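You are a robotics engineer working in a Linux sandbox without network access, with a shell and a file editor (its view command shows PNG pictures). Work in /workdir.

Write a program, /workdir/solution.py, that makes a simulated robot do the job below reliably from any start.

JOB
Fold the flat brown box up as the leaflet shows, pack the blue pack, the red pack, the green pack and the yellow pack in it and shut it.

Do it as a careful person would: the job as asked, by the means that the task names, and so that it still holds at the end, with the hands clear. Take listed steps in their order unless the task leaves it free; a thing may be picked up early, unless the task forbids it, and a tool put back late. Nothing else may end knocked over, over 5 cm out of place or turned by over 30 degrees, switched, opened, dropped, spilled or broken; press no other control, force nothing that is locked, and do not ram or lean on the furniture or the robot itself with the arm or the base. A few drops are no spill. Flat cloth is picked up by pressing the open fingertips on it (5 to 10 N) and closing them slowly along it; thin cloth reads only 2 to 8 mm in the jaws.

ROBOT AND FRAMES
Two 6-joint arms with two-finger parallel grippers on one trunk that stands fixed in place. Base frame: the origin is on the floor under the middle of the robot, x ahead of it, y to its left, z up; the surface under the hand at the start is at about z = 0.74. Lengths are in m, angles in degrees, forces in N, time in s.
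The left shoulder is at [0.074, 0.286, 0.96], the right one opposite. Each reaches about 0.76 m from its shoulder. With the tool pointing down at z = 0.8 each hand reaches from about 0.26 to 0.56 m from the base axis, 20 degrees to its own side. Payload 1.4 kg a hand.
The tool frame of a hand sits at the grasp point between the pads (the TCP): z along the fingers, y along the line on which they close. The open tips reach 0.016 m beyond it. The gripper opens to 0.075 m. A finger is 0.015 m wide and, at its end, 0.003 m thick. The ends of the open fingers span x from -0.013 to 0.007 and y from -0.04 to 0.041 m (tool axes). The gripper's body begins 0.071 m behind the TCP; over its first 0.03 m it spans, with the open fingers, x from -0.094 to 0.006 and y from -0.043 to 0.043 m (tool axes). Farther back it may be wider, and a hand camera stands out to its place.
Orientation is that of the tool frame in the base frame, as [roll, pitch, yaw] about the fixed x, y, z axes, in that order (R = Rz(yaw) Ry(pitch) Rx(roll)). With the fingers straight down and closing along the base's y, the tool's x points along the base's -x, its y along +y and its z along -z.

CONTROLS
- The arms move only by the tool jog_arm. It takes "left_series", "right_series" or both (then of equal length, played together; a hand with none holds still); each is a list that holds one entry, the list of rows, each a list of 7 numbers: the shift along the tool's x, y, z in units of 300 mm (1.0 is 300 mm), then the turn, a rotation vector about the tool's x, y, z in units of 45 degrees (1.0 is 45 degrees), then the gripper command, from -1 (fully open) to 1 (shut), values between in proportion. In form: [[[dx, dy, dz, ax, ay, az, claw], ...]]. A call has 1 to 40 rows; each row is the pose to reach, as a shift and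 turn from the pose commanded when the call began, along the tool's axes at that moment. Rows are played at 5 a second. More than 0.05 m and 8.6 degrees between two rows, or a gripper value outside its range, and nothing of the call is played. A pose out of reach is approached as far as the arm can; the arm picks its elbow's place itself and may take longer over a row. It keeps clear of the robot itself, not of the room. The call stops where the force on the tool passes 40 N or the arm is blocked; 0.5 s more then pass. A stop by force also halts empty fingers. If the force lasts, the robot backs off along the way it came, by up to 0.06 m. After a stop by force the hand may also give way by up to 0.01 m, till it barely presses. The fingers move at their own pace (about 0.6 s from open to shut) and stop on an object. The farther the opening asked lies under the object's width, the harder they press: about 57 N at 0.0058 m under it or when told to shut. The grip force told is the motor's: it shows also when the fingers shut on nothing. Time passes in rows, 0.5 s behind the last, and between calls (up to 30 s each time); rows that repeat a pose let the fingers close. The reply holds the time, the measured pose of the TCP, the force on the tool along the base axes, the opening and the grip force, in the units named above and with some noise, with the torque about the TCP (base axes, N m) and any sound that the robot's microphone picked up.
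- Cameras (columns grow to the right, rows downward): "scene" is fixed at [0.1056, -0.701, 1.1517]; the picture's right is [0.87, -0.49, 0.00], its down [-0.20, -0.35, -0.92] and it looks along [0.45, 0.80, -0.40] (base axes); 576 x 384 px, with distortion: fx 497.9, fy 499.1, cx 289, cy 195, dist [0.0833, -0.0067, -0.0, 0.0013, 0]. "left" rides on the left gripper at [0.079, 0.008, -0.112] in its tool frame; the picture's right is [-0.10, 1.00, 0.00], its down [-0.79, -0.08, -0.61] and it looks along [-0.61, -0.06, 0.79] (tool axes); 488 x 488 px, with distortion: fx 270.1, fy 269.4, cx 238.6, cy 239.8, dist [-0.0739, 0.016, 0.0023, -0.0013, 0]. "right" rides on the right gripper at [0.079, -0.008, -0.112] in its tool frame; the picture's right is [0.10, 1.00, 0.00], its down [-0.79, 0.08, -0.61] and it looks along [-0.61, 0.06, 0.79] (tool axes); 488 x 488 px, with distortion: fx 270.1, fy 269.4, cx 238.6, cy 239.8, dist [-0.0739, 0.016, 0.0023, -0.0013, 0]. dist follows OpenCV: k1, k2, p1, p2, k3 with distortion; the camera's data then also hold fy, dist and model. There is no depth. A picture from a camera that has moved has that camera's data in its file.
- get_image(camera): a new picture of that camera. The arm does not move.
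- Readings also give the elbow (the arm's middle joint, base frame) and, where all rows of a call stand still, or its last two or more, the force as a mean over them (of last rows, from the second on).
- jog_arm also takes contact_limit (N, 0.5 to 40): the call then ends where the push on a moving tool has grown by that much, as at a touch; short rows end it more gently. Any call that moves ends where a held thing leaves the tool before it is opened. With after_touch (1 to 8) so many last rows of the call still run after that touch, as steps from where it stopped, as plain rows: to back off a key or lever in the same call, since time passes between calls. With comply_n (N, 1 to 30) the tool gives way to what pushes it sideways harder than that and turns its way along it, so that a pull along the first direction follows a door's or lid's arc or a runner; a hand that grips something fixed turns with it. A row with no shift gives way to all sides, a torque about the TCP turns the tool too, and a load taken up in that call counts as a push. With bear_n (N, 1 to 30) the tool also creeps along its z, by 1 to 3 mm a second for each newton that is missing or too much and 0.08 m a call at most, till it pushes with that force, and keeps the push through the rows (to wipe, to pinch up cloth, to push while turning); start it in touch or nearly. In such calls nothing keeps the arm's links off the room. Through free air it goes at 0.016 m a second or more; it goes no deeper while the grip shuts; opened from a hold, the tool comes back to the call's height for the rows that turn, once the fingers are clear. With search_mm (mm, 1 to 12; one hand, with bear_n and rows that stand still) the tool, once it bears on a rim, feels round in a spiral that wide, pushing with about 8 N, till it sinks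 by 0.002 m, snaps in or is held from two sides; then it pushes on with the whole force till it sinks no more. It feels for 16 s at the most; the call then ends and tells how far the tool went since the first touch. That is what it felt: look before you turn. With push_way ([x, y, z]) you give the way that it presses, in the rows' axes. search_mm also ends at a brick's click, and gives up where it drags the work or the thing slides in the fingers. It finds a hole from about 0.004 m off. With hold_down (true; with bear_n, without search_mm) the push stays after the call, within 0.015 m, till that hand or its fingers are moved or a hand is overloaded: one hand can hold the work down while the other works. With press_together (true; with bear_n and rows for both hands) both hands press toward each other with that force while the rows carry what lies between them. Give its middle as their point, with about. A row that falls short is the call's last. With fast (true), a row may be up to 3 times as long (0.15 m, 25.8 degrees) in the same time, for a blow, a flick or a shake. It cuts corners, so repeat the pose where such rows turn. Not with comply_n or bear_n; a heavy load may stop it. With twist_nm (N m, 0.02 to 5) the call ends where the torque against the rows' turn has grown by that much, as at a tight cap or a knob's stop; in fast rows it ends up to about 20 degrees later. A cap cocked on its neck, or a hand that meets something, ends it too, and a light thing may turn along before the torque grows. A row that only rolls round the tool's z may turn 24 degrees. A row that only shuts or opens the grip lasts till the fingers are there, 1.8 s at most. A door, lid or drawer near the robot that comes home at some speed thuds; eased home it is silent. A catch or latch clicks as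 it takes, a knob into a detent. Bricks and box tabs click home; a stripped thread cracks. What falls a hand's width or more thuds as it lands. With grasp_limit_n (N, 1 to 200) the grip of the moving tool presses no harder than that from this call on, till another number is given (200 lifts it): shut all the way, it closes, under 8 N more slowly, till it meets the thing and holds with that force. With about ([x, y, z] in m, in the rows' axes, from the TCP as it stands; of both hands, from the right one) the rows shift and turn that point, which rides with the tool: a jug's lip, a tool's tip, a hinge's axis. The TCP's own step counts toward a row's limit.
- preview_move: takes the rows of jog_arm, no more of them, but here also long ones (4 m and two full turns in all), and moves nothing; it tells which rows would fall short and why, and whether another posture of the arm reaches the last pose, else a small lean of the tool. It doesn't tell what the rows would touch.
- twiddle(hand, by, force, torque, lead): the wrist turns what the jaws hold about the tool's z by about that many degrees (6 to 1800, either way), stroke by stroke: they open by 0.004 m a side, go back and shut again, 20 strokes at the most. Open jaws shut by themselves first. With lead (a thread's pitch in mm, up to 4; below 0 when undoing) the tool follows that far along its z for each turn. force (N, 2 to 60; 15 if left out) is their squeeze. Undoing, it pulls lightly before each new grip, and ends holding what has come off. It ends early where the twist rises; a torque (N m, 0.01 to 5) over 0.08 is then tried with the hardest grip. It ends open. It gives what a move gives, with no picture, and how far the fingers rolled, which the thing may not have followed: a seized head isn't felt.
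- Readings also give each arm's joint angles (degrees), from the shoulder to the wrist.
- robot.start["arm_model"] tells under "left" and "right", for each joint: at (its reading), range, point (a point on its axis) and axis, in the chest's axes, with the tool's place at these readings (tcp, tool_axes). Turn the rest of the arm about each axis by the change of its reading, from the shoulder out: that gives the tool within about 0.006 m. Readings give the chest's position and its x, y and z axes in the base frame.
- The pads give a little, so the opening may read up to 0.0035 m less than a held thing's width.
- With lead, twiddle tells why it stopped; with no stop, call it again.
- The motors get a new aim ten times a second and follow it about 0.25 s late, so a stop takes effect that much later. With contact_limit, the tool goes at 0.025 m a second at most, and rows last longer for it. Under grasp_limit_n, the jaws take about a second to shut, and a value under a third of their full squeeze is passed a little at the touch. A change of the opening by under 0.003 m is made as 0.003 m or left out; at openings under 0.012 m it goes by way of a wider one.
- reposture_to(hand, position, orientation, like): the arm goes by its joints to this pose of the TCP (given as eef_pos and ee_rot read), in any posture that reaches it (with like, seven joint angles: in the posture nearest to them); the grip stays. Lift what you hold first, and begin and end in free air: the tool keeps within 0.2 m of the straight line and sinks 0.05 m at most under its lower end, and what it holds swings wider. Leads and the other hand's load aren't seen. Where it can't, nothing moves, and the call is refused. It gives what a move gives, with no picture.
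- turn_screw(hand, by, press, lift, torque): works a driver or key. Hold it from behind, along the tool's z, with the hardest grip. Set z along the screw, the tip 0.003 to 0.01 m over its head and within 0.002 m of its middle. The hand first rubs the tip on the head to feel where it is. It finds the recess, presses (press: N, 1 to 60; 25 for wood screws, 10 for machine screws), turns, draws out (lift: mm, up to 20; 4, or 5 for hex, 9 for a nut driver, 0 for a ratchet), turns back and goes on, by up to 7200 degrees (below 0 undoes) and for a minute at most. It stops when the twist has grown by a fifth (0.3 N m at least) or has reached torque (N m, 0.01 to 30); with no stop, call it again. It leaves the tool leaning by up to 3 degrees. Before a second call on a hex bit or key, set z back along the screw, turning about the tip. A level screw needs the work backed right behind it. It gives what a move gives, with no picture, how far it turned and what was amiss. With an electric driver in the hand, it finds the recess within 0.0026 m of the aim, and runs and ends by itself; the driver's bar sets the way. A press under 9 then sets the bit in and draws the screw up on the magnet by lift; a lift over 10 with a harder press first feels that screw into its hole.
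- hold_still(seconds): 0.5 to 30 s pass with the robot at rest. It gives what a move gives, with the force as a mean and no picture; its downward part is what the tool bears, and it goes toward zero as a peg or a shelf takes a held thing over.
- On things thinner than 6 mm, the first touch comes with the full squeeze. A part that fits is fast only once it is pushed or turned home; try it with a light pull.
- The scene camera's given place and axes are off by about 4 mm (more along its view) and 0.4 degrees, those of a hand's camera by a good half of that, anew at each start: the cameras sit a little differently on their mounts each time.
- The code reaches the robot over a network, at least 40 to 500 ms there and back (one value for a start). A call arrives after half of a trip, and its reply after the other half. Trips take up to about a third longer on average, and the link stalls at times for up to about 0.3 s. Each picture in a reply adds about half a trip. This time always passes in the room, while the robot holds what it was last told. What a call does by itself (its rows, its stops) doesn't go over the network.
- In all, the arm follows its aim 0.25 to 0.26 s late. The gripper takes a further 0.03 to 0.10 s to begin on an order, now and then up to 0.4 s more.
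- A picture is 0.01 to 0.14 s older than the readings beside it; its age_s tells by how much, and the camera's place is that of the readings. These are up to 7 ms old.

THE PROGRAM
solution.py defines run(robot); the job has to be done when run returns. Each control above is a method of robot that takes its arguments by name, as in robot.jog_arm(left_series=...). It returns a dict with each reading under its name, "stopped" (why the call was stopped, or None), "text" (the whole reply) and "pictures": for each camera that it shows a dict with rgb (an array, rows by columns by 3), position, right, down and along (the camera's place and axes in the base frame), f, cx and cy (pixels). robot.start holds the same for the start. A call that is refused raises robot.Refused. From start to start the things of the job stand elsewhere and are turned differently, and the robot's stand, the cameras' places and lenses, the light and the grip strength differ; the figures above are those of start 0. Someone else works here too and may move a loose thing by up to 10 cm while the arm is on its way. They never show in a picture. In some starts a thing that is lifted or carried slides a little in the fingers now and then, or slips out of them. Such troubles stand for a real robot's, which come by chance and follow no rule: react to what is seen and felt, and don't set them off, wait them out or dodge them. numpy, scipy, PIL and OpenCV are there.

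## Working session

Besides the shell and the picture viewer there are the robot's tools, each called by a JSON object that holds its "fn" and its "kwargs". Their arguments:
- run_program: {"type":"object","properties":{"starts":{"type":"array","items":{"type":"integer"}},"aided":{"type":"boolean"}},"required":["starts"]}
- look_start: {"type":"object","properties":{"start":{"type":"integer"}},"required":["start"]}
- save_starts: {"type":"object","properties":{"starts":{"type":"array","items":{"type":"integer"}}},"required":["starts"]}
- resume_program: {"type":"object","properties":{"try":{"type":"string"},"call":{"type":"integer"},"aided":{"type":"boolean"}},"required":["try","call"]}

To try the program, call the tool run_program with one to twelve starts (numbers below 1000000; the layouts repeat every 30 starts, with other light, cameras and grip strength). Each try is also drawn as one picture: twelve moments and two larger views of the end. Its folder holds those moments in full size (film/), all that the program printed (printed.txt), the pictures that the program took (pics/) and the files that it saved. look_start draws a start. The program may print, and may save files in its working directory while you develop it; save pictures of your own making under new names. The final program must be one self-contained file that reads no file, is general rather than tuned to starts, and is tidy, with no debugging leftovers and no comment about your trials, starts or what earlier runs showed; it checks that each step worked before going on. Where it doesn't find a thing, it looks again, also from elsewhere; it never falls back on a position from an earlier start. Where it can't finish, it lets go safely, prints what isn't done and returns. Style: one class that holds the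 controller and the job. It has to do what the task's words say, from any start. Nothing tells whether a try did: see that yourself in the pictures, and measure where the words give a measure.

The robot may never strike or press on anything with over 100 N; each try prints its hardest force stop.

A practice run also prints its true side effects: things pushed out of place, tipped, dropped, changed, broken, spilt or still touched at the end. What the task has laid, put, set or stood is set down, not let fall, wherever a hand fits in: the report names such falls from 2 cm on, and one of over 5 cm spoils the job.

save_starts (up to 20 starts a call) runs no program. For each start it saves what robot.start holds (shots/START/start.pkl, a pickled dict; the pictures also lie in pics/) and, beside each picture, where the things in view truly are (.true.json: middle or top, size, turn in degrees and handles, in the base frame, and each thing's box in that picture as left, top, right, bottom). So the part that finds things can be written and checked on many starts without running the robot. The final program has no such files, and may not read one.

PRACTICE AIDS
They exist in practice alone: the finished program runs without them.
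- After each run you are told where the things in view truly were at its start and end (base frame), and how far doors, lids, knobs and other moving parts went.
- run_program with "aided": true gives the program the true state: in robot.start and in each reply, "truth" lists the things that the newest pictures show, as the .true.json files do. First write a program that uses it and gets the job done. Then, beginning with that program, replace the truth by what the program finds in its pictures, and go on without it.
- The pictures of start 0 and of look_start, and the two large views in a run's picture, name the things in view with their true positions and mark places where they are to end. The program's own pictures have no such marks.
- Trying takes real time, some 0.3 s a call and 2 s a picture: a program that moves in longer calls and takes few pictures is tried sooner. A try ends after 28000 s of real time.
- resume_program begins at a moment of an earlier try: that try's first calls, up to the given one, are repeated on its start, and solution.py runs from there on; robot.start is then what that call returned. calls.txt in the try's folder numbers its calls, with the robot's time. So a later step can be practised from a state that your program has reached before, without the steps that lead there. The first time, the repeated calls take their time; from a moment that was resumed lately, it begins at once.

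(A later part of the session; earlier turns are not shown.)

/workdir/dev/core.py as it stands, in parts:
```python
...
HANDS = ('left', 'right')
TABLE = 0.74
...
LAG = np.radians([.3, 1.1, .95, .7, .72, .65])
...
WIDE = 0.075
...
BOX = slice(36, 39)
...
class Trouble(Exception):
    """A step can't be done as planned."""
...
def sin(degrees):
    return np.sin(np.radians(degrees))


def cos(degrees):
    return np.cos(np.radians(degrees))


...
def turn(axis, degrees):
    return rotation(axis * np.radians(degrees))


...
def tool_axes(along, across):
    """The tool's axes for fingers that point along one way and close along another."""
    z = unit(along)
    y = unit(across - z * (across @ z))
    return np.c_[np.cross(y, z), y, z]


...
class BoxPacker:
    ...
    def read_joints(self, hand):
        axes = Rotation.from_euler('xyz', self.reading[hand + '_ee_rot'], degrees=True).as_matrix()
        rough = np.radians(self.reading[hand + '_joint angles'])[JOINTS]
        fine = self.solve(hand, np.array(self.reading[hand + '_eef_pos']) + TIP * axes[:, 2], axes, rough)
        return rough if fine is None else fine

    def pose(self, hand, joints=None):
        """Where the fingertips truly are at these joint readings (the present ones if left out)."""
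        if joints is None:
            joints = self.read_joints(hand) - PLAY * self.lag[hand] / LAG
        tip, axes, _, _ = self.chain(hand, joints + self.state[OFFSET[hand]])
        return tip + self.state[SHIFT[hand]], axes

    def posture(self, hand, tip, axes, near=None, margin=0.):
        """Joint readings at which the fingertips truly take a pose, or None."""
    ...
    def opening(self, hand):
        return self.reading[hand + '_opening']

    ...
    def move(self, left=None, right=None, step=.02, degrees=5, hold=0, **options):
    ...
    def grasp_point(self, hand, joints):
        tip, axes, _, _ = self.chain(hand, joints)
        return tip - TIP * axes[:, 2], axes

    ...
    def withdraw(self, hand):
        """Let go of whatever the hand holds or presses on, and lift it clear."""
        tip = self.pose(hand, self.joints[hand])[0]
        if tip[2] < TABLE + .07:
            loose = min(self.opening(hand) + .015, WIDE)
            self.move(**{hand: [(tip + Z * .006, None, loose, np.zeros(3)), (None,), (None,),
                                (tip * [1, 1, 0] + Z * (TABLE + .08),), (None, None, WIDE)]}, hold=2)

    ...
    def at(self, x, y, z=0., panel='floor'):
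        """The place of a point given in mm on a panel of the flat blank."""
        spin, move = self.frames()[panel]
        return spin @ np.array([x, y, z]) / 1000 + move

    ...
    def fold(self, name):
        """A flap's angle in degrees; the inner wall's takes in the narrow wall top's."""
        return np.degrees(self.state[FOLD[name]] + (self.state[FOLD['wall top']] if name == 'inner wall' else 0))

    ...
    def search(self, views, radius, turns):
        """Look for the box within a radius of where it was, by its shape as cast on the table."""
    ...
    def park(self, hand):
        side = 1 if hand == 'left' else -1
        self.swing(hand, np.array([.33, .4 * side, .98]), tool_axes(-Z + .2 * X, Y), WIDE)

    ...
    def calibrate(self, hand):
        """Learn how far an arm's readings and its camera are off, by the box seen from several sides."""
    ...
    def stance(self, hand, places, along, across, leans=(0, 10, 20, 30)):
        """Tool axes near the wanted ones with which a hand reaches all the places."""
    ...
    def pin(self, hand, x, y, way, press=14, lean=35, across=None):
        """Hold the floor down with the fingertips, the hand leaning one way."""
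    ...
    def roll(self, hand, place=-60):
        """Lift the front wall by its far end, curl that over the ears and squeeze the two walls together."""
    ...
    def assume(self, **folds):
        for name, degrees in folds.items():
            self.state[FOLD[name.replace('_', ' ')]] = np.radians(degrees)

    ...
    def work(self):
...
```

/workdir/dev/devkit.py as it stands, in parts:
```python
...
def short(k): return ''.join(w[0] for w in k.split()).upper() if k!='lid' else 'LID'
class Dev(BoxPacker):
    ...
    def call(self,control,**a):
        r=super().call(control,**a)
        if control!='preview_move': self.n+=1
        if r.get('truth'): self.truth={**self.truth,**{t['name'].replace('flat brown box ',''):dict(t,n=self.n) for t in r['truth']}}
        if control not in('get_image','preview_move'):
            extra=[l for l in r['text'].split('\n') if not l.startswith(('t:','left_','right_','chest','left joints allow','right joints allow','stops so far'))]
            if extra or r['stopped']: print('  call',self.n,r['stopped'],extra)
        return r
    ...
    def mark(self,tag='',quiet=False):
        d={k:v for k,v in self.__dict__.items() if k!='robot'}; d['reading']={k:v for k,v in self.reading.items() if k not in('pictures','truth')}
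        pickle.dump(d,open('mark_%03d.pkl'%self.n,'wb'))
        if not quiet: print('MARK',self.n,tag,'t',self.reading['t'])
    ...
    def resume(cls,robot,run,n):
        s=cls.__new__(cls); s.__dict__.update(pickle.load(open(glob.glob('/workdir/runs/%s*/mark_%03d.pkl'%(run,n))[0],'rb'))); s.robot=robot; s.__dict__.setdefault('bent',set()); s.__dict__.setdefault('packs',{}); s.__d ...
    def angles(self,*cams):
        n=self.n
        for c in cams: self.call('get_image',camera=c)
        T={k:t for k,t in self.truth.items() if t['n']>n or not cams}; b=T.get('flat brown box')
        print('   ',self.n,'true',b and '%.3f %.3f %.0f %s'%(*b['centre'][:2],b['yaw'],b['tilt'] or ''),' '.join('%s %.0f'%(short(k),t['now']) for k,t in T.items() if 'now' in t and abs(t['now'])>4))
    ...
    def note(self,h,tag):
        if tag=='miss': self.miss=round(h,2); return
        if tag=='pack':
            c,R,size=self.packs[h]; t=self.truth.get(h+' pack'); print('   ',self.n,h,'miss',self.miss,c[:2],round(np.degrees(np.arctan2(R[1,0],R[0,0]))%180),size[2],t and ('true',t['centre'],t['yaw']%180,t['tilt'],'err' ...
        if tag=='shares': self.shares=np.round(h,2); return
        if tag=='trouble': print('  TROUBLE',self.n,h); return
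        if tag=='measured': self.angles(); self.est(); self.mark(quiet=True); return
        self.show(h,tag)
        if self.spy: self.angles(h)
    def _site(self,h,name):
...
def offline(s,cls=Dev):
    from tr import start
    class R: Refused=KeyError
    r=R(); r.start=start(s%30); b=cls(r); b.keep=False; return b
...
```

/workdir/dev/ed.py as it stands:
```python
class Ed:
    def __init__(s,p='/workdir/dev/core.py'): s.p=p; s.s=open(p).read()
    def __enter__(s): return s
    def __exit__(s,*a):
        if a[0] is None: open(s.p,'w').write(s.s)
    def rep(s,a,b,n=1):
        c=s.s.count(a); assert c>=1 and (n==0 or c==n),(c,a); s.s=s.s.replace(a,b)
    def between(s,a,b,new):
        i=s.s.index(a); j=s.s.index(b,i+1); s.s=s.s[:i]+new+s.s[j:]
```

{"fn": "resume_program", "kwargs": {"try": "066_start22", "call": 202, "aided": true}}

```text
start 22: the program ran to its end; ended at 514 s after 183 calls; force stops 0; side effects: none; picture: runs/067_start22/film.png
truly, at the start (base frame, m): flat brown box middle [0.453, 0.222, 0.741], turned -10.0 degrees; blue pack middle [0.416, -0.017, 0.755], turned -114.0 degrees; flat brown box inside top [0.453, 0.224, 0.743], turned -10.0 degrees; red pack middle [0.445, -0.123, 0.754], turned -6.0 degrees; green pack middle [0.553, -0.019, 0.75], turned -137.0 degrees; yellow pack middle [0.619, -0.138, 0.749], turned 158.0 degrees; flat brown box left side middle [0.336, 0.242, 0.741], turned to 0.0 degrees (shut 90.0, open 0.0); flat brown box left front ear middle [0.319, 0.144, 0.741], turned to -0.0 degrees (shut 90.0, open 0.0); flat brown box left back ear middle [0.352, 0.337, 0.741], turned to 0.0 degrees (shut 90.0, open 0.0); flat brown box front wall middle [0.437, 0.127, 0.741], turned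 to -0.0 degrees (shut 90.0, open 0.0); flat brown box wall top middle [0.433, 0.101, 0.741], turned to -0.0 degrees (shut 90.0, open 0.0); flat brown box back wall middle [0.469, 0.317, 0.741], turned to -0.0 degrees (shut 90.0, open 0.0); flat brown box inner wall middle [0.428, 0.076, 0.741], turned to 0.0 degrees (shut 90.0, open 0.0); flat brown box left lid wing middle [0.378, 0.429, 0.741], turned to 0.0 degrees (shut 90.0, open 0.0); flat brown box lid middle [0.485, 0.408, 0.741], turned to 0.0 degrees (shut 90.0, open 0.0); flat brown box right side middle [0.571, 0.202, 0.741], turned to 0.0 degrees (shut 90.0, open 0.0)
truly, at the end (base frame, m): flat brown box middle [0.433, 0.189, 0.742], turned 0.0 degrees; blue pack middle [0.433, -0.264, 0.755], turned -145.0 degrees; flat brown box inside top [0.433, 0.19, 0.743], turned 0.0 degrees; red pack middle [0.445, -0.123, 0.754], turned -6.0 degrees; green pack middle [0.576, -0.259, 0.75], turned -137.0 degrees; yellow pack middle [0.619, -0.138, 0.749], turned 158.0 degrees; flat brown box right back ear middle [0.508, 0.26, 0.767], turned to 86.7 degrees (shut 90.0, open 0.0); flat brown box left front ear middle [0.362, 0.112, 0.767], turned to 76.6 degrees (shut 90.0, open 0.0); flat brown box right side middle [0.533, 0.188, 0.764], turned to 81.6 degrees (shut 90.0, open 0.0); flat brown box inner wall middle [0.432, 0.043, 0.751], turned to 19.0 degrees (shut 90.0, open 0.0); flat brown box wall top middle [0.432, 0.066, 0.742], turned to 5.6 degrees (shut 90.0, open 0.0); flat brown box front wall middle [0.432, 0.092, 0.742], turned to 0.0 degrees (shut 90.0, open 0.0); flat brown box back wall middle [0.434, 0.285, 0.741], turned to -0.0 degrees (shut 90.0, open 0.0); flat brown box left side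 middle [0.334, 0.189, 0.764], turned to 84.5 degrees (shut 90.0, open 0.0); flat brown box right front ear middle [0.505, 0.111, 0.768], turned to 76.4 degrees (shut 90.0, open 0.0); flat brown box left back ear middle [0.36, 0.26, 0.766], turned to 88.8 degrees (shut 90.0, open 0.0)
truly, parts that move: flat brown box left side turns from 90 (shut) to 0 (open) degrees: 0 at the start, 0 to 147 on the way, 84.5 at the end; flat brown box left front ear turns from 90 (shut) to 0 (open) degrees: -0 at the start, -24.2 to 138.8 on the way, 76.6 at the end; flat brown box left back ear turns from 90 (shut) to 0 (open) degrees: 0 at the start, -24.5 to 157.4 on the way, 88.8 at the end; flat brown box front wall turns from 90 (shut) to 0 (open) degrees: -0 at the start, -0.1 to 0.1 on the way, 0 at the end; flat brown box wall top turns from 90 (shut) to 0 (open) degrees: -0 at the start, -0 to 11.5 on the way, 5.6 at the end; flat brown box back wall turns from 90 (shut) to 0 (open) degrees: -0 at the start, -0.3 to 0.3 on the way, -0 at the end; flat brown box inner wall turns from 90 (shut) to 0 (open) degrees: 0 at the start, 0 to 44.8 on the way, 19 at the end; flat brown box left lid wing turns from 90 (shut) to 0 (open) degrees: 0 at the start, 0 to 0.1 on the way, 0.1 at the end
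```

```bash
cd /workdir; ./o | cut -c1-420
```

```text
#### /workdir/runs/067_start22
[-0.3 -0.1  1.1 -2.2 -1.6 -1.6] [-2.7  5.2  3.4] [-0.6  2.1  0.7  1.4 -0.9  4.1] [10.8  1.2 10.5]
-60 25 [ 0.42  0.   -0.91]
every row is in reach
left hand would fall short: row 2 (row 2: the arm would meet the other arm; short by 0.008 m and 1.0 degrees; no clear posture reaches the last pose from here)
   -40 ['.....', '.....', '...XX', '...XX']
   -20 ['.....', '.....', '....X', '....X']
   0 ['X....', '.....', '.....', '.....']
-60 12 [ 0.21  0.   -0.98]
   -40 ['XXXXX', 'XXXXX', 'XXXXX', 'XXXXX']
   -20 ['XXXXX', 'XXXXX', 'XXXXX', 'XXXXX']
   0 ['XXXXX', 'XXXXX', 'XXXXX', 'XXXXX']
-60 35 [ 0.57  0.   -0.82]
   -40 ['.....', '.....', '.....', '.....']
   -20 ['.....', '.....', '.....', '.....']
   0 ['.....', '.....', '.....', '.....']
```

```bash
cd /workdir/dev; cp core.py core_066.py; cat > e1.py <<'EOF'
from ed import Ed
with Ed() as e:
    e.rep("""        self.bent = set()
        self.packs,""","""        self.adrift, self.bent = set(), set()
        self.packs,""")
    e.rep("""            if reply['stopped'] or 'out of reach' in reply['text']:
                for hand in steps:
                    self.sent[hand] = self.read_joints(hand)
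                if carrying or 'left the tool' not in (reply['stopped'] or ''):
                    for hand in steps:
                        self.joints[hand], self.lag[hand] = self.sent[hand], np.zeros(6)
                        self.aim[hand] = self.aim[hand][0], np.zeros(6)
                    raise Trouble('a move was cut short: %s' % (reply['stopped'] or 'out of reach'))
""","""            reason = reply['stopped'] or 'out of reach' in reply['text'] and 'out of reach'
            if reply['stopped']:
                self.sent = {hand: self.read_joints(hand) for hand in HANDS}
            if reason and (carrying or 'left the tool' not in reason):
                for hand in HANDS:
                    self.joints[hand], self.lag[hand] = self.read_joints(hand), np.zeros(6)
                    self.aim[hand] = self.aim[hand][0], np.zeros(6)
                self.adrift = set(HANDS)
                raise Trouble('a move was cut short: %s' % reason)
""")
    e.rep("""        rows, ends = {hand: [] for hand in origin}, [0]
""","""        rows, passed, ends = {hand: [] for hand in origin}, {hand: [] for hand in origin}, [0]
""")
    e.rep("""                    place, tool = self.grasp_point(hand, between)
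""","""                    place, tool = self.grasp_point(hand, between)
                    passed[hand].append(between)
""")
    e.rep("""        row = re.search(r'in row (\\d+)', reply['stopped'] or '')
        return""","""        short = re.search(r'as far as the arm can: row (\\d+)', reply['text'])
        if short:
            self.sent.update({hand: passed[hand][int(short[1]) - 1] for hand in rows})
        row = re.search(r'in row (\\d+)', reply['stopped'] or '')
        return""")
    e.rep('''        """Go to a pose through free air, by the joints."""
''','''        """Go to a pose through free air, by the joints."""
        if hand in self.adrift:
            self.settle(hand)
''')
    e.rep('''    def swing(self''','''    def settle(self, hand):
        """After a move that was cut short, give the hand a pose outright for the next moves to count from."""
        self.withdraw(hand)
        joints = self.read_joints(hand)
        self.call('reposture_to', hand=hand, position=list(self.reading[hand + '_eef_pos']),
                  orientation=list(self.reading[hand + '_ee_rot']), like=list(self.reading[hand + '_joint angles']))
        self.sent[hand], self.joints[hand] = joints, self.read_joints(hand)
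        self.lag[hand] = np.clip(joints - self.joints[hand], -LAG, LAG)
        self.adrift.remove(hand)

    def swing(self''')
    e.between("    def pin(self","    def roll(self",'''    def pin(self, hand, x, y, way, press, lean=40):
        """Hold the floor down with both fingertips, the hand leaning one way."""
        spot = self.at(x, y, 3) + Z * .004
        axes = self.stance(hand, [spot + Z * .07, spot], -cos(lean) * Z - sin(lean) * way, [np.cross(way, Z)])
        self.swing(hand, spot + Z * .08, axes, .03)
        self.move(**{hand: [(spot + Z * lift,) for lift in (.07, .012, .006, .002)]
                     + [(spot, None, None, press * (.06 * X - Z))]}, step=.012, hold=1)
        self.note(hand, 'pinned')

''')
    e.between("    def roll(self","    def assume(self",'''    def roll(self, hand, place=-56):
        """Lift the front wall by its far end, curl that over the ears and squeeze the two walls together."""
        def waypoint(out, up, tilt, width, push=0., press=0., opening=None):
            outward = self.way(-Y)
            across = cos(tilt) * outward - sin(tilt) * Z
            axes = turn(across, np.interp(tilt, (10, 40), (35, 20))) @ tool_axes(
                -sin(tilt) * outward - cos(tilt) * Z, -across)
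            force = -push * outward - press * Z
            return (self.at(place, -74 - out, up) + across * width / 2, axes, width if opening is None else opening,
                    np.r_[force, np.cross(-across * width / 2, force)])

        wall = self.fold('front wall')
        if wall < 25 or self.fold('inner wall') < 60:
            self.swing(hand, *waypoint(110, 70, 40, .003)[:3], hold=2)
            self.move(**{hand: [waypoint(110, 20, 40, .003), waypoint(108, 6, 40, .003)]}, step=.012)
            self.note(hand, 'down')
            self.move(**{hand: [waypoint(*way) for way in (
                (85, 7, 40, .003, 1, -1), (78, 15, 40, .003, 2, -2), (69, 28, 40, .003, 2.5, -2),
                (58, 41, 38, .01, 2.5, -2), (42, 53, 34, .03, 2, -1), (22, 62, 30, .046, 2, 0), (2, 68, 28, .05, 2, 0),
                (-12, 73, 27, .05, 2, 0), (-21, 75, 26, .05, 2, 2))]}, step=.006)
            curl = CURL
        else:
            self.swing(hand, *waypoint(-25, 112, 30, WIDE)[:3], hold=2)
            out = 51 * cos(wall) - 57
            self.move(**{hand: [waypoint(out, 107, 30, WIDE), waypoint(out, 38 * sin(wall) + 37, 30, WIDE),
                                waypoint(-53, 76, 30, WIDE, 2.5), waypoint(-63, 77, 30, WIDE, 4.5)]}, step=.008, hold=2)
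            curl = (-33, 61, 30, .04, 2), *CURL[2:]
        self.note(hand, 'lifted')
        press = 6
        for way in curl:
            for _ in range(3):
                goal = waypoint(*way, press)
                self.move(**{hand: goal}, step=.006, degrees=3, hold=2, grasp_limit_n=40)
                self.note(hand, 'roll %.0f' % press)
                high = (self.pose(hand)[0] - goal[0])[2]
                press = np.clip(press + 300 * high, 3, 22)
                if high < .005:
                    break
        self.move(**{hand: waypoint(-7, 19, 0, .009, 0, 5, 0)}, hold=7)
        self.note(hand, 'squeezed')
        self.mark('squeezed')

''')
    e.rep("""# name: (size in m""","""# The path of the fingertip that curls the inner wall in: mm outwards from the front crease and up,
# the hand's tilt, its opening and its push inwards.
CURL = ((-27, 68, 26, .05, 1.5), (-32, 59, 24, .048, 0), (-33, 49, 20, .043, -1), (-31, 39, 15, .036, -1),
        (-26, 30, 9, .029, -1), (-19, 23, 4, .021, -1))

# name: (size in m""")
    e.rep("""            self.mark('before roll')
            self.clicks = 0
            try:
                self.pin('left', -56, 15, self.way(Y), 22)
""","""            self.mark('before roll')
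            self.front_again()

    def front_again(self):
            self.park('left')
            self.calibrate('right')
            self.park('right')
            self.mark('calibrated')
            self.clicks = 0
            try:
                self.pin('left', -52, 10, self.way(Y), 22)
""") if 0 else None
    e.rep("""            self.mark('before roll')
            self.clicks = 0
            try:
                self.pin('left', -56, 15, self.way(Y), 22)
""","""            self.park('left')
            self.calibrate('right')
            self.park('right')
            self.mark('before roll')
            self.clicks = 0
            try:
                self.pin('left', -52, 10, self.way(Y), 22)
""")
    e.rep("self.pin('right', -30, 10, self.way(-Y), 18, 42, self.way(X))","self.pin('right', -30, 10, self.way(-Y), 18, 42)")
EOF
python3 e1.py; sed -i "s/s.__dict__.setdefault('bent',set());/s.__dict__.setdefault('bent',set()); s.__dict__.setdefault('adrift',set());/" devkit.py
cat > p13.py <<'EOF'
from devkit import *
for run,n in (('066_start3',213),('066_start22',202),('042_start14',206)):
    o=offline(int(run.split('start')[1])); b=Dev.resume(o.robot,run,n)
    for xs in (.376,.40,.43,.444):
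        b.state[BOX]=xs,.19,0
        def waypoint(out, up, tilt, width, *a):
            outward = b.way(-Y)
            across = cos(tilt) * outward - sin(tilt) * Z
            axes = turn(across, np.interp(tilt, (10, 40), (35, 20))) @ tool_axes(-sin(tilt) * outward - cos(tilt) * Z, -across)
            return (b.at(-56, -74 - out, up) + across * width / 2, axes)
        print(run,xs,''.join('.' if b.posture('right',*waypoint(*w),margin=.1) is not None else 'X' for w in ((110,70,40,.003),(110, 5, 40, .003),(58,41,38,.01),(-21,75,26,.05),*CURL,(-7,19,0,.009),(-25,112,30,WIDE),(-63,77,30,WIDE))),
          [b.posture('left',b.at(-52,10,7+l),tool_axes(-cos(40)*Z-sin(40)*Y,X),margin=.1) is not None for l in (0,80)],
          [b.posture('right',b.at(-30,10,7+l),tool_axes(-cos(42)*Z+sin(42)*Y,-X),margin=.1) is not None for l in (0,80)],
          [b.posture('right',b.at(-30,10,7+l),tool_axes(-cos(42)*Z+sin(42)*Y,X),margin=.1) is not None for l in (0,80)])
EOF
python3 p13.py
```

```text
066_start3 0.376 ............. [True, True] [True, True] [False, False]
066_start3 0.4 ............. [True, True] [True, True] [False, False]
066_start3 0.43 ............. [True, True] [True, True] [False, False]
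066_start3 0.444 ............. [True, True] [True, True] [False, False]
066_start22 0.376 ............. [True, True] [True, True] [False, False]
066_start22 0.4 ............. [True, True] [True, True] [False, False]
066_start22 0.43 ............. [True, True] [True, True] [False, False]
066_start22 0.444 ............. [True, True] [True, True] [False, False]
042_start14 0.376 ............. [True, True] [True, True] [False, False]
042_start14 0.4 ............. [True, True] [True, True] [False, False]
042_start14 0.43 ............. [True, True] [True, True] [False, False]
042_start14 0.444 ............. [True, True] [True, True] [False, False]
```

```bash
cd /workdir; python3 - <<'EOF'
s=open('dev/devkit.py').read()
s=s.replace("if self.spy: self.angles(h)","if self.spy and (self.spy is True or re.search(self.spy,tag)): self.angles(h)")
open('dev/devkit.py','w').write(s)
EOF
cat > mk <<'EOF'
#!/bin/bash
# mk RUN N begin until spy : write a dev solution.py
cat > /workdir/solution.py <<EOT
import sys; sys.path.insert(0,'/workdir/dev')
from devkit import *
def run(robot):
    out(); b=Dev.resume(robot,'$1',$2) if '$1' else Dev(robot)
    b.spy='$5'; b.begin='$3' or None; b.until='$4' or None
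    $6
    b.work(); b.angles('left','scene')
EOT
EOF
chmod +x mk; ./mk 066_start22 202 lock '' 'roll|lifted|squeezed|press|eased'; cat solution.py
```

```text
import sys; sys.path.insert(0,'/workdir/dev')
from devkit import *
def run(robot):
    out(); b=Dev.resume(robot,'066_start22',202) if '066_start22' else Dev(robot)
    b.spy='roll|lifted|squeezed|press|eased'; b.begin='lock' or None; b.until='' or None
    
    b.work(); b.angles('left','scene')
```

{"fn": "resume_program", "kwargs": {"try": "066_start22", "call": 202, "aided": true}}

```text
start 22: the program crashed; ended at 541 s after 41 calls; force stops 0; side effects: kit box is still touched; kit box front is still touched; kit box inner is still touched; picture: runs/068_start22/film.png
truly, at the start (base frame, m): flat brown box middle [0.453, 0.222, 0.741], turned -10.0 degrees; blue pack middle [0.416, -0.017, 0.755], turned -114.0 degrees; flat brown box inside top [0.453, 0.224, 0.743], turned -10.0 degrees; red pack middle [0.445, -0.123, 0.754], turned -6.0 degrees; green pack middle [0.553, -0.019, 0.75], turned -137.0 degrees; yellow pack middle [0.619, -0.138, 0.749], turned 158.0 degrees; flat brown box left side middle [0.336, 0.242, 0.741], turned to 0.0 degrees (shut 90.0, open 0.0); flat brown box left front ear middle [0.319, 0.144, 0.741], turned to -0.0 degrees (shut 90.0, open 0.0); flat brown box left back ear middle [0.352, 0.337, 0.741], turned to 0.0 degrees (shut 90.0, open 0.0); flat brown box front wall middle [0.437, 0.127, 0.741], turned to -0.0 degrees (shut 90.0, open 0.0); flat brown box wall top middle [0.433, 0.101, 0.741], turned to -0.0 degrees (shut 90.0, open 0.0); flat brown box back wall middle [0.469, 0.317, 0.741], turned to -0.0 degrees (shut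 90.0, open 0.0); flat brown box inner wall middle [0.428, 0.076, 0.741], turned to 0.0 degrees (shut 90.0, open 0.0); flat brown box left lid wing middle [0.378, 0.429, 0.741], turned to 0.0 degrees (shut 90.0, open 0.0); flat brown box lid middle [0.485, 0.408, 0.741], turned to 0.0 degrees (shut 90.0, open 0.0); flat brown box right side middle [0.571, 0.202, 0.741], turned to 0.0 degrees (shut 90.0, open 0.0)
truly, at the end (base frame, m): flat brown box middle [0.434, 0.189, 0.742], turned 0.0 degrees; blue pack middle [0.433, -0.264, 0.755], turned -145.0 degrees; flat brown box inside top [0.434, 0.191, 0.744], turned 0.0 degrees; red pack middle [0.445, -0.123, 0.754], turned -6.0 degrees; green pack middle [0.576, -0.259, 0.75], turned -137.0 degrees; yellow pack middle [0.619, -0.138, 0.749], turned 158.0 degrees; flat brown box left front ear middle [0.365, 0.119, 0.765], turned to 89.9 degrees (shut 90.0, open 0.0); flat brown box left back ear middle [0.363, 0.26, 0.765], turned to 88.8 degrees (shut 90.0, open 0.0); flat brown box front wall middle [0.434, 0.115, 0.765], turned to 90.6 degrees (shut 90.0, open 0.0); flat brown box inner wall middle [0.434, 0.121, 0.768], turned to 120.7 degrees (shut 90.0, open 0.0); flat brown box left side middle [0.337, 0.189, 0.764], turned to 87.8 degrees (shut 90.0, open 0.0); flat brown box wall top middle [0.433, 0.118, 0.789], turned to 58.7 degrees (shut 90.0, open 0.0); flat brown box back wall middle [0.435, 0.286, 0.742], turned to -0.2 degrees (shut 90.0, open 0.0); flat brown box right back ear middle [0.506, 0.261, 0.766], turned to 86.7 degrees (shut 90.0, open 0.0); flat brown box right front ear middle [0.502, 0.118, 0.766], turned to 89.9 degrees (shut 90.0, open 0.0); flat brown box right side middle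 [0.531, 0.188, 0.765], turned to 87.8 degrees (shut 90.0, open 0.0)
truly, parts that move: flat brown box left side turns from 90 (shut) to 0 (open) degrees: 0 at the start, 0 to 87.8 on the way, 87.8 at the end; flat brown box left front ear turns from 90 (shut) to 0 (open) degrees: -0 at the start, -0 to 104.8 on the way, 89.9 at the end; flat brown box left back ear turns from 90 (shut) to 0 (open) degrees: 0 at the start, 0 to 88.8 on the way, 88.8 at the end; flat brown box front wall turns from 90 (shut) to 0 (open) degrees: -0 at the start, -0 to 92.9 on the way, 90.6 at the end; flat brown box wall top turns from 90 (shut) to 0 (open) degrees: -0 at the start, -0 to 58.7 on the way, 58.7 at the end; flat brown box back wall turns from 90 (shut) to 0 (open) degrees: -0 at the start, -0.2 to 0.1 on the way, -0.2 at the end; flat brown box inner wall turns from 90 (shut) to 0 (open) degrees: 0 at the start, 0 to 123.8 on the way, 120.7 at the end; flat brown box left lid wing turns from 90 (shut) to 0 (open) degrees: 0 at the start, 0 to 0.1 on the way, 0.1 at the end
"/workdir/dev/core.py", line 406, in attempt
    action(hand, *arguments)
    ~~~~~~^^^^^^^^^^^^^^^^^^
  File "/workdir/dev/core.py", line 400, in withdraw
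    self.move(**{hand: [(tip + Z * .006, None, loose, np.zeros(3)), (None,), (None,),
    ~~~~~~~~~^^^^^^^^^^^^^^^^^^^^^^^^^^^^^^^^^^^^^^^^^^^^^^^^^^^^^^^^^^^^^^^^^^^^^^^^
                        (tip * [1, 1, 0] + Z * (TABLE + .08),), (None, None, WIDE)]}, hold=2)
                        ^^^^^^^^^^^^^^^^^^^^^^^^^^^^^^^^^^^^^^^^^^^^^^^^^^^^^^^^^^^^^^^^^^^^^
  File "/workdir/dev/core.py", line 311, in move
    return self.play({hand: self.plan(hand, way, counts) for hand, way in ways.items()}, hold, **options)
           ~~~~~~~~~^^^^^^^^^^^^^^^^^^^^^^^^^^^^^^^^^^^^^^^^^^^^^^^^^^^^^^^^^^^^^^^^^^^^^^^^^^^^^^^^^^^^^
  File "/workdir/dev/core.py", line 334, in play
    raise Trouble('a move was cut short: %s' % reason)
core.Trouble: a move was cut short: stopped in row 4 (left hand): the arm was blocked (arm near the other arm); the commanded pose is now the measured one

During handling of the above exception, another exception occurred:

Traceback (most recent call last):
  File "solution.py", line 7, in run
    b.work(); b.angles('left','scene')
    ~~~~~~^^
  File "/workdir/dev/core.py", line 1407, in work
    self.attempt(self.withdraw, hand)
    ~~~~~~~~~~~~^^^^^^^^^^^^^^^^^^^^^
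  File "/workdir/dev/core.py", line 410, in attempt
    self.withdraw(hand)
    ~~~~~~~~~~~~~^^^^^^
  File "/workdir/dev/core.py", line 400, in withdraw
    self.move(**{hand: [(tip + Z * .006, None, loose, np.zeros(3)), (None,), (None,),
    ~~~~~~~~~^^^^^^^^^^^^^^^^^^^^^^^^^^^^^^^^^^^^^^^^^^^^^^^^^^^^^^^^^^^^^^^^^^^^^^^^
  File "/workdir/dev/core.py", line 311, in move
    return self.play({hand: self.plan(hand, way, counts) for hand, way in ways.items()}, hold, **options)
           ~~~~~~~~~^^^^^^^^^^^^^^^^^^^^^^^^^^^^^^^^^^^^^^^^^^^^^^^^^^^^^^^^^^^^^^^^^^^^^^^^^^^^^^^^^^^^^
  File "/workdir/dev/core.py", line 334, in play
    raise Trouble('a move was cut short: %s' % reason)
core.Trouble: a move was cut short: out of reach
```

```bash
cd /workdir; cat > o <<'EOF'
#!/bin/bash
# o [NNN] [width] [drop regex]
for d in /workdir/runs/${1:-$(ls /workdir/runs | tail -1 | cut -c1-3)}*; do echo "#### $d"; sed -e "s/, 'stops so far[^']*'//;s/'stops so far[^']*'//" -e 's/  */ /g' -e 's/\[ /[/g' -e 's/ (the readings are from after the stop)//;s/; the commanded pose is now the measured one//' $d/out.txt | grep -vE "^ call [0-9]+ None \[\]$" | grep -vE "${3:-^NOTHING}" | cut -c1-${2:-200}; tail -3 $d/printed.txt | cut -c1-200; done
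EOF
./o
```

```text
#### /workdir/runs/068_start22
===== lock the front wall
MARK 213 before roll t 499.2
pinned 215 l tip [-56.7 11.9 5.6] err [-4.7 1.9 -1.4] rot [-0. 0.8 0.3] F [-3. 3. 25.] w 29.7 N 0.1
down 217 r tip [-57.7 -183.7 4. ] err [0. 0. 0.] rot [0. 0. 0.] F [-1. -2. 2.] w 2.1 N 0.0
lifted 218 r tip [-52.1 -78.3 63.7] err [3.9 -2.9 -0.3] rot [-0.1 -0.5 -0.4] F [-0. -5. 2.] w 49.7 N 0.1
 219 true 0.433 0.188 0 LBE 89 IW 30 LS 79 WT 13 LFE 93 FW 91 RFE 93 RS 77 RBE 87
roll 6 220 r tip [-53.8 -72.9 55.5] err [2.2 -3.5 -1.6] rot [-0.3 -0.1 -0.6] F [0. -3. 5.] w 50.0 N 0.2
 221 true 0.433 0.188 0 LBE 89 IW 42 LS 79 WT 19 LFE 95 FW 91 RFE 94 RS 77 RBE 87
roll 6 222 r tip [-53.8 -68.1 50.2] err [2.2 -4.2 1. ] rot [-0.6 0.1 -0.6] F [-1. -3. 7.] w 46.9 N 1.0
 223 true 0.433 0.188 0 LBE 89 IW 48 LS 79 WT 26 LFE 105 FW 93 RFE 102 RS 77 RBE 87
roll 6 224 r tip [-54.2 -66.4 49.6] err [1.8 -5.2 7.9] rot [-0.4 0.1 -0.7] F [-2. -5. 11.] w 43.0 N 0.6
 225 true 0.433 0.188 -1 LBE 89 IW 53 LS 79 WT 26 LFE 105 FW 93 RFE 103 RS 78 RBE 87
roll 8 226 r tip [-55.4 -66.5 46.3] err [0.6 -5.3 4.6] rot [-0.7 0.5 -0.6] F [-2. -3. 12.] w 43.4 N 1.2
 227 true 0.434 0.188 -1 LBE 89 IW 59 LS 79 WT 26 LFE 104 FW 93 RFE 103 RS 79 RBE 87
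roll 10 228 r tip [-55.8 -63.8 45.4] err [0.2 -3.4 11.1] rot [-1. 0.1 -0.1] F [-3. -4. 17.] w 36.4 N 0.2
 229 true 0.434 0.188 -1 LBE 89 IW 66 LS 80 WT 27 LFE 102 FW 92 RFE 102 RS 80 RBE 87
roll 13 230 r tip [-57.3 -64.6 43.4] err [-1.3 -4.2 9. ] rot [-1.4 0.5 0. ] F [-3. -4. 20.] w 36.4 N 0.5
 231 true 0.434 0.188 -1 LBE 89 IW 68 LS 81 WT 27 LFE 102 FW 92 RFE 102 RS 81 RBE 87
roll 16 232 r tip [-58.1 -64.9 41.1] err [-2.1 -4.5 6.7] rot [-1.6 0.6 0.1] F [-3. -3. 22.] w 36.4 N 0.6
 233 true 0.434 0.188 -1 LBE 89 IW 72 LS 82 WT 27 LFE 102 FW 92 RFE 102 RS 82 RBE 87
roll 18 234 r tip [-67.6 -77.9 0. ] err [-11.6 -15.6 -27.7] rot [-4.5 2.8 0.8] F [0. 1. 18.] w 29.4 N 4.5
 235 true 0.434 0.188 -1 LBE 89 IW 124 LS 87 WT 48 LFE 90 FW 91 RFE 90 RS 87 RBE 87
roll 9 236 r tip [-65.7 -74.8 3.2] err [-9.7 -9.4 -19. ] rot [-1.9 3. 0.6] F [0. 1. 5.] w 22.7 N 1.5
 237 true 0.434 0.188 0 LBE 89 IW 122 LS 88 WT 50 LFE 90 FW 90 RFE 90 RS 88 RBE 87
squeezed 238 r tip [-63.5 -71.4 5.3] err [-7.5 0.1 -13.7] rot [0.1 2.5 0.3] F [0. -0. 1.] w 8.8 N 36.5
 239 true 0.434 0.188 0 LBE 89 IW 121 LS 88 WT 58 LFE 90 FW 91 RFE 90 RS 88 RBE 87
MARK 239 squeezed t 534.1
 call 240 None ['left hand out of reach, approached as far as the arm can: row 10 (row 10: the arm would meet the other arm; short by 0.004 m and 0.0 degrees)']
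 TROUBLE 240 a move was cut short: out of reach
 call 241 None ['left hand out of reach, approached as far as the arm can: row 4 (row 4: the arm would meet the other arm; short by 0.014 m and 0.0 degrees)']
Stopped, as a move was cut short: out of reach. Not done: lock the front wall, fold the wings and the flap, raise the back wall, pack the blue pack, pack the red pack, pack the green pack, pack the ye
 call 242 stopped in row 4 (left hand): the arm was blocked (arm near the other arm) ['stopped in row 4 (left hand): the arm was blocked (arm near the other arm); the commanded pose is now the measure
 TROUBLE 242 a move was cut short: stopped in row 4 (left hand): the arm was blocked (arm near the other arm)
 call 243 None ['left hand out of reach, approached as far as the arm can: row 4 (row 4: the arm would meet the other arm; short by 0.009 m and 0.0 degrees)']
  File "/workdir/dev/core.py", line 334, in play
    raise Trouble('a move was cut short: %s' % reason)
core.Trouble: a move was cut short: out of reach
```

```bash
cd /workdir/dev; cat > e1.py <<'EOF'
from ed import Ed
with Ed() as e:
    e.rep("import re\n","import re\nfrom contextlib import suppress\n")
    e.between("CURL = (","# name: (size in m","""CURL = ((-29, 68, 26, .052, 1.5), (-36, 59, 24, .052, 1), (-39, 50, 20, .049, 0), (-38, 41, 15, .044, 0),
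        (-32, 31, 9, .036, -1), (-21, 23, 4, .024, -1))

""")
    e.between("    def withdraw(self","    # ---------------------------------------------------------------- the box as",'''    def withdraw(self, hand):
        """Let go of whatever the hand holds or presses on, and draw it back along itself or else straight up."""
        for straight in (False, True):
            tip, axes = self.pose(hand, self.joints[hand])
            if tip[2] < TABLE + .075 or self.aim[hand][1].any():
                loose, way = min(self.opening(hand) + .015, WIDE), Z if straight else axes[:, 2] / axes[2, 2]
                with suppress(Trouble):
                    self.move(**{hand: [(tip + way * .006, None, loose, np.zeros(3)), (None,), (None,),
                                        (tip + way * max(TABLE + .09 - tip[2], .02),), (None, None, WIDE)]}, hold=2)

    def stand_back(self):
        """Get both hands clear of the work."""
        for hand in HANDS * 2:
            self.withdraw(hand)
        for hand in HANDS:
            self.attempt(self.park, hand)

    def attempt(self, action, hand, *arguments):
        """Do an action; where it is cut short, get the hand clear. Tells whether it ran to its end."""
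        try:
            action(hand, *arguments)
            return True
        except Trouble as trouble:
            self.note(trouble, 'trouble')
            self.withdraw(hand)
            return False

''')
    e.rep("press + 300 * high, 3, 22)","press + 300 * high, 3, 24)")
    e.rep("self.at(50, 15, 110),), (self.at(72, -72, 100)","self.at(72, 50, 110),), (self.at(72, -72, 100)")
    e.rep("""            for hand in HANDS:
                self.withdraw(hand)
                self.park(hand)
            self.bent |= {'front wall'}""","""            self.stand_back()
            self.bent |= {'front wall'}""")
    e.rep("""                for hand in HANDS:
                    self.withdraw(hand)
            self.park('right')
            self.assume(back""","""                self.stand_back()
            self.park('right')
            self.assume(back""")
    e.rep("""        for hand in HANDS:
            self.attempt(self.withdraw, hand)
            self.attempt(self.park, hand)""","""        self.stand_back()""")
EOF
python3 e1.py; cd ..; ./mk 066_start22 202 lock '' 'roll|lifted|squeezed|press|eased'
```

```text
(no output)
```

{"fn": "resume_program", "kwargs": {"try": "066_start22", "call": 202, "aided": true}}

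```text
start 22: the program ran to its end; ended at 857 s after 239 calls; force stops 1, the hardest at 87 N; side effects: none; picture: runs/069_start22/film.png
truly, at the start (base frame, m): flat brown box middle [0.453, 0.222, 0.741], turned -10.0 degrees; blue pack middle [0.416, -0.017, 0.755], turned -114.0 degrees; flat brown box inside top [0.453, 0.224, 0.743], turned -10.0 degrees; red pack middle [0.445, -0.123, 0.754], turned -6.0 degrees; green pack middle [0.553, -0.019, 0.75], turned -137.0 degrees; yellow pack middle [0.619, -0.138, 0.749], turned 158.0 degrees; flat brown box left side middle [0.336, 0.242, 0.741], turned to 0.0 degrees (shut 90.0, open 0.0); flat brown box left front ear middle [0.319, 0.144, 0.741], turned to -0.0 degrees (shut 90.0, open 0.0); flat brown box left back ear middle [0.352, 0.337, 0.741], turned to 0.0 degrees (shut 90.0, open 0.0); flat brown box front wall middle [0.437, 0.127, 0.741], turned to -0.0 degrees (shut 90.0, open 0.0); flat brown box wall top middle [0.433, 0.101, 0.741], turned to -0.0 degrees (shut 90.0, open 0.0); flat brown box back wall middle [0.469, 0.317, 0.741], turned to -0.0 degrees (shut 90.0, open 0.0); flat brown box inner wall middle [0.428, 0.076, 0.741], turned to 0.0 degrees (shut 90.0, open 0.0); flat brown box left lid wing middle [0.378, 0.429, 0.741], turned to 0.0 degrees (shut 90.0, open 0.0); flat brown box lid middle [0.485, 0.408, 0.741], turned to 0.0 degrees (shut 90.0, open 0.0); flat brown box right side middle [0.571, 0.202, 0.741], turned to 0.0 degrees (shut 90.0, open 0.0)
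truly, at the end (base frame, m): flat brown box middle [0.409, 0.199, 0.742], turned 0.0 degrees; blue pack middle [0.433, -0.264, 0.755], turned -145.0 degrees; flat brown box inside top [0.409, 0.201, 0.743], turned 0.0 degrees; red pack middle [0.445, -0.123, 0.754], turned -6.0 degrees; green pack middle [0.576, -0.259, 0.75], turned -137.0 degrees; yellow pack middle [0.619, -0.138, 0.749], turned 158.0 degrees; flat brown box inner wall middle [0.408, 0.062, 0.77], turned to 34.7 degrees (shut 90.0, open 0.0); flat brown box right front ear middle [0.481, 0.121, 0.768], turned to 76.2 degrees (shut 90.0, open 0.0); flat brown box right side middle [0.509, 0.198, 0.764], turned to 81.8 degrees (shut 90.0, open 0.0); flat brown box front wall middle [0.409, 0.102, 0.745], turned to 9.6 degrees (shut 90.0, open 0.0); flat brown box right back ear middle [0.484, 0.271, 0.767], turned to 86.0 degrees (shut 90.0, open 0.0); flat brown box wall top middle [0.408, 0.077, 0.75], turned to 13.9 degrees (shut 90.0, open 0.0); flat brown box left front ear middle [0.324, 0.109, 0.77], turned to 46.4 degrees (shut 90.0, open 0.0); flat brown box left side middle [0.305, 0.2, 0.763], turned to 70.5 degrees (shut 90.0, open 0.0); flat brown box left back ear middle [0.33, 0.271, 0.771], turned to 88.2 degrees (shut 90.0, open 0.0); flat brown box back wall middle [0.41, 0.296, 0.742], turned to -0.0 degrees (shut 90.0, open 0.0)
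truly, parts that move: flat brown box left side turns from 90 (shut) to 0 (open) degrees: 0 at the start, 0 to 89.4 on the way, 70.5 at the end; flat brown box left front ear turns from 90 (shut) to 0 (open) degrees: -0 at the start, -0 to 108.8 on the way, 46.4 at the end; flat brown box left back ear turns from 90 (shut) to 0 (open) degrees: 0 at the start, 0 to 88.8 on the way, 88.2 at the end; flat brown box front wall turns from 90 (shut) to 0 (open) degrees: -0 at the start, -4.8 to 93.6 on the way, 9.6 at the end; flat brown box wall top turns from 90 (shut) to 0 (open) degrees: -0 at the start, -0 to 53.8 on the way, 13.9 at the end; flat brown box back wall turns from 90 (shut) to 0 (open) degrees: -0 at the start, -1.1 to 2.3 on the way, -0 at the end; flat brown box inner wall turns from 90 (shut) to 0 (open) degrees: 0 at the start, -2.5 to 122.1 on the way, 34.7 at the end; flat brown box left lid wing turns from 90 (shut) to 0 (open) degrees: 0 at the start, 0 to 0.1 on the way, 0.1 at the end
```

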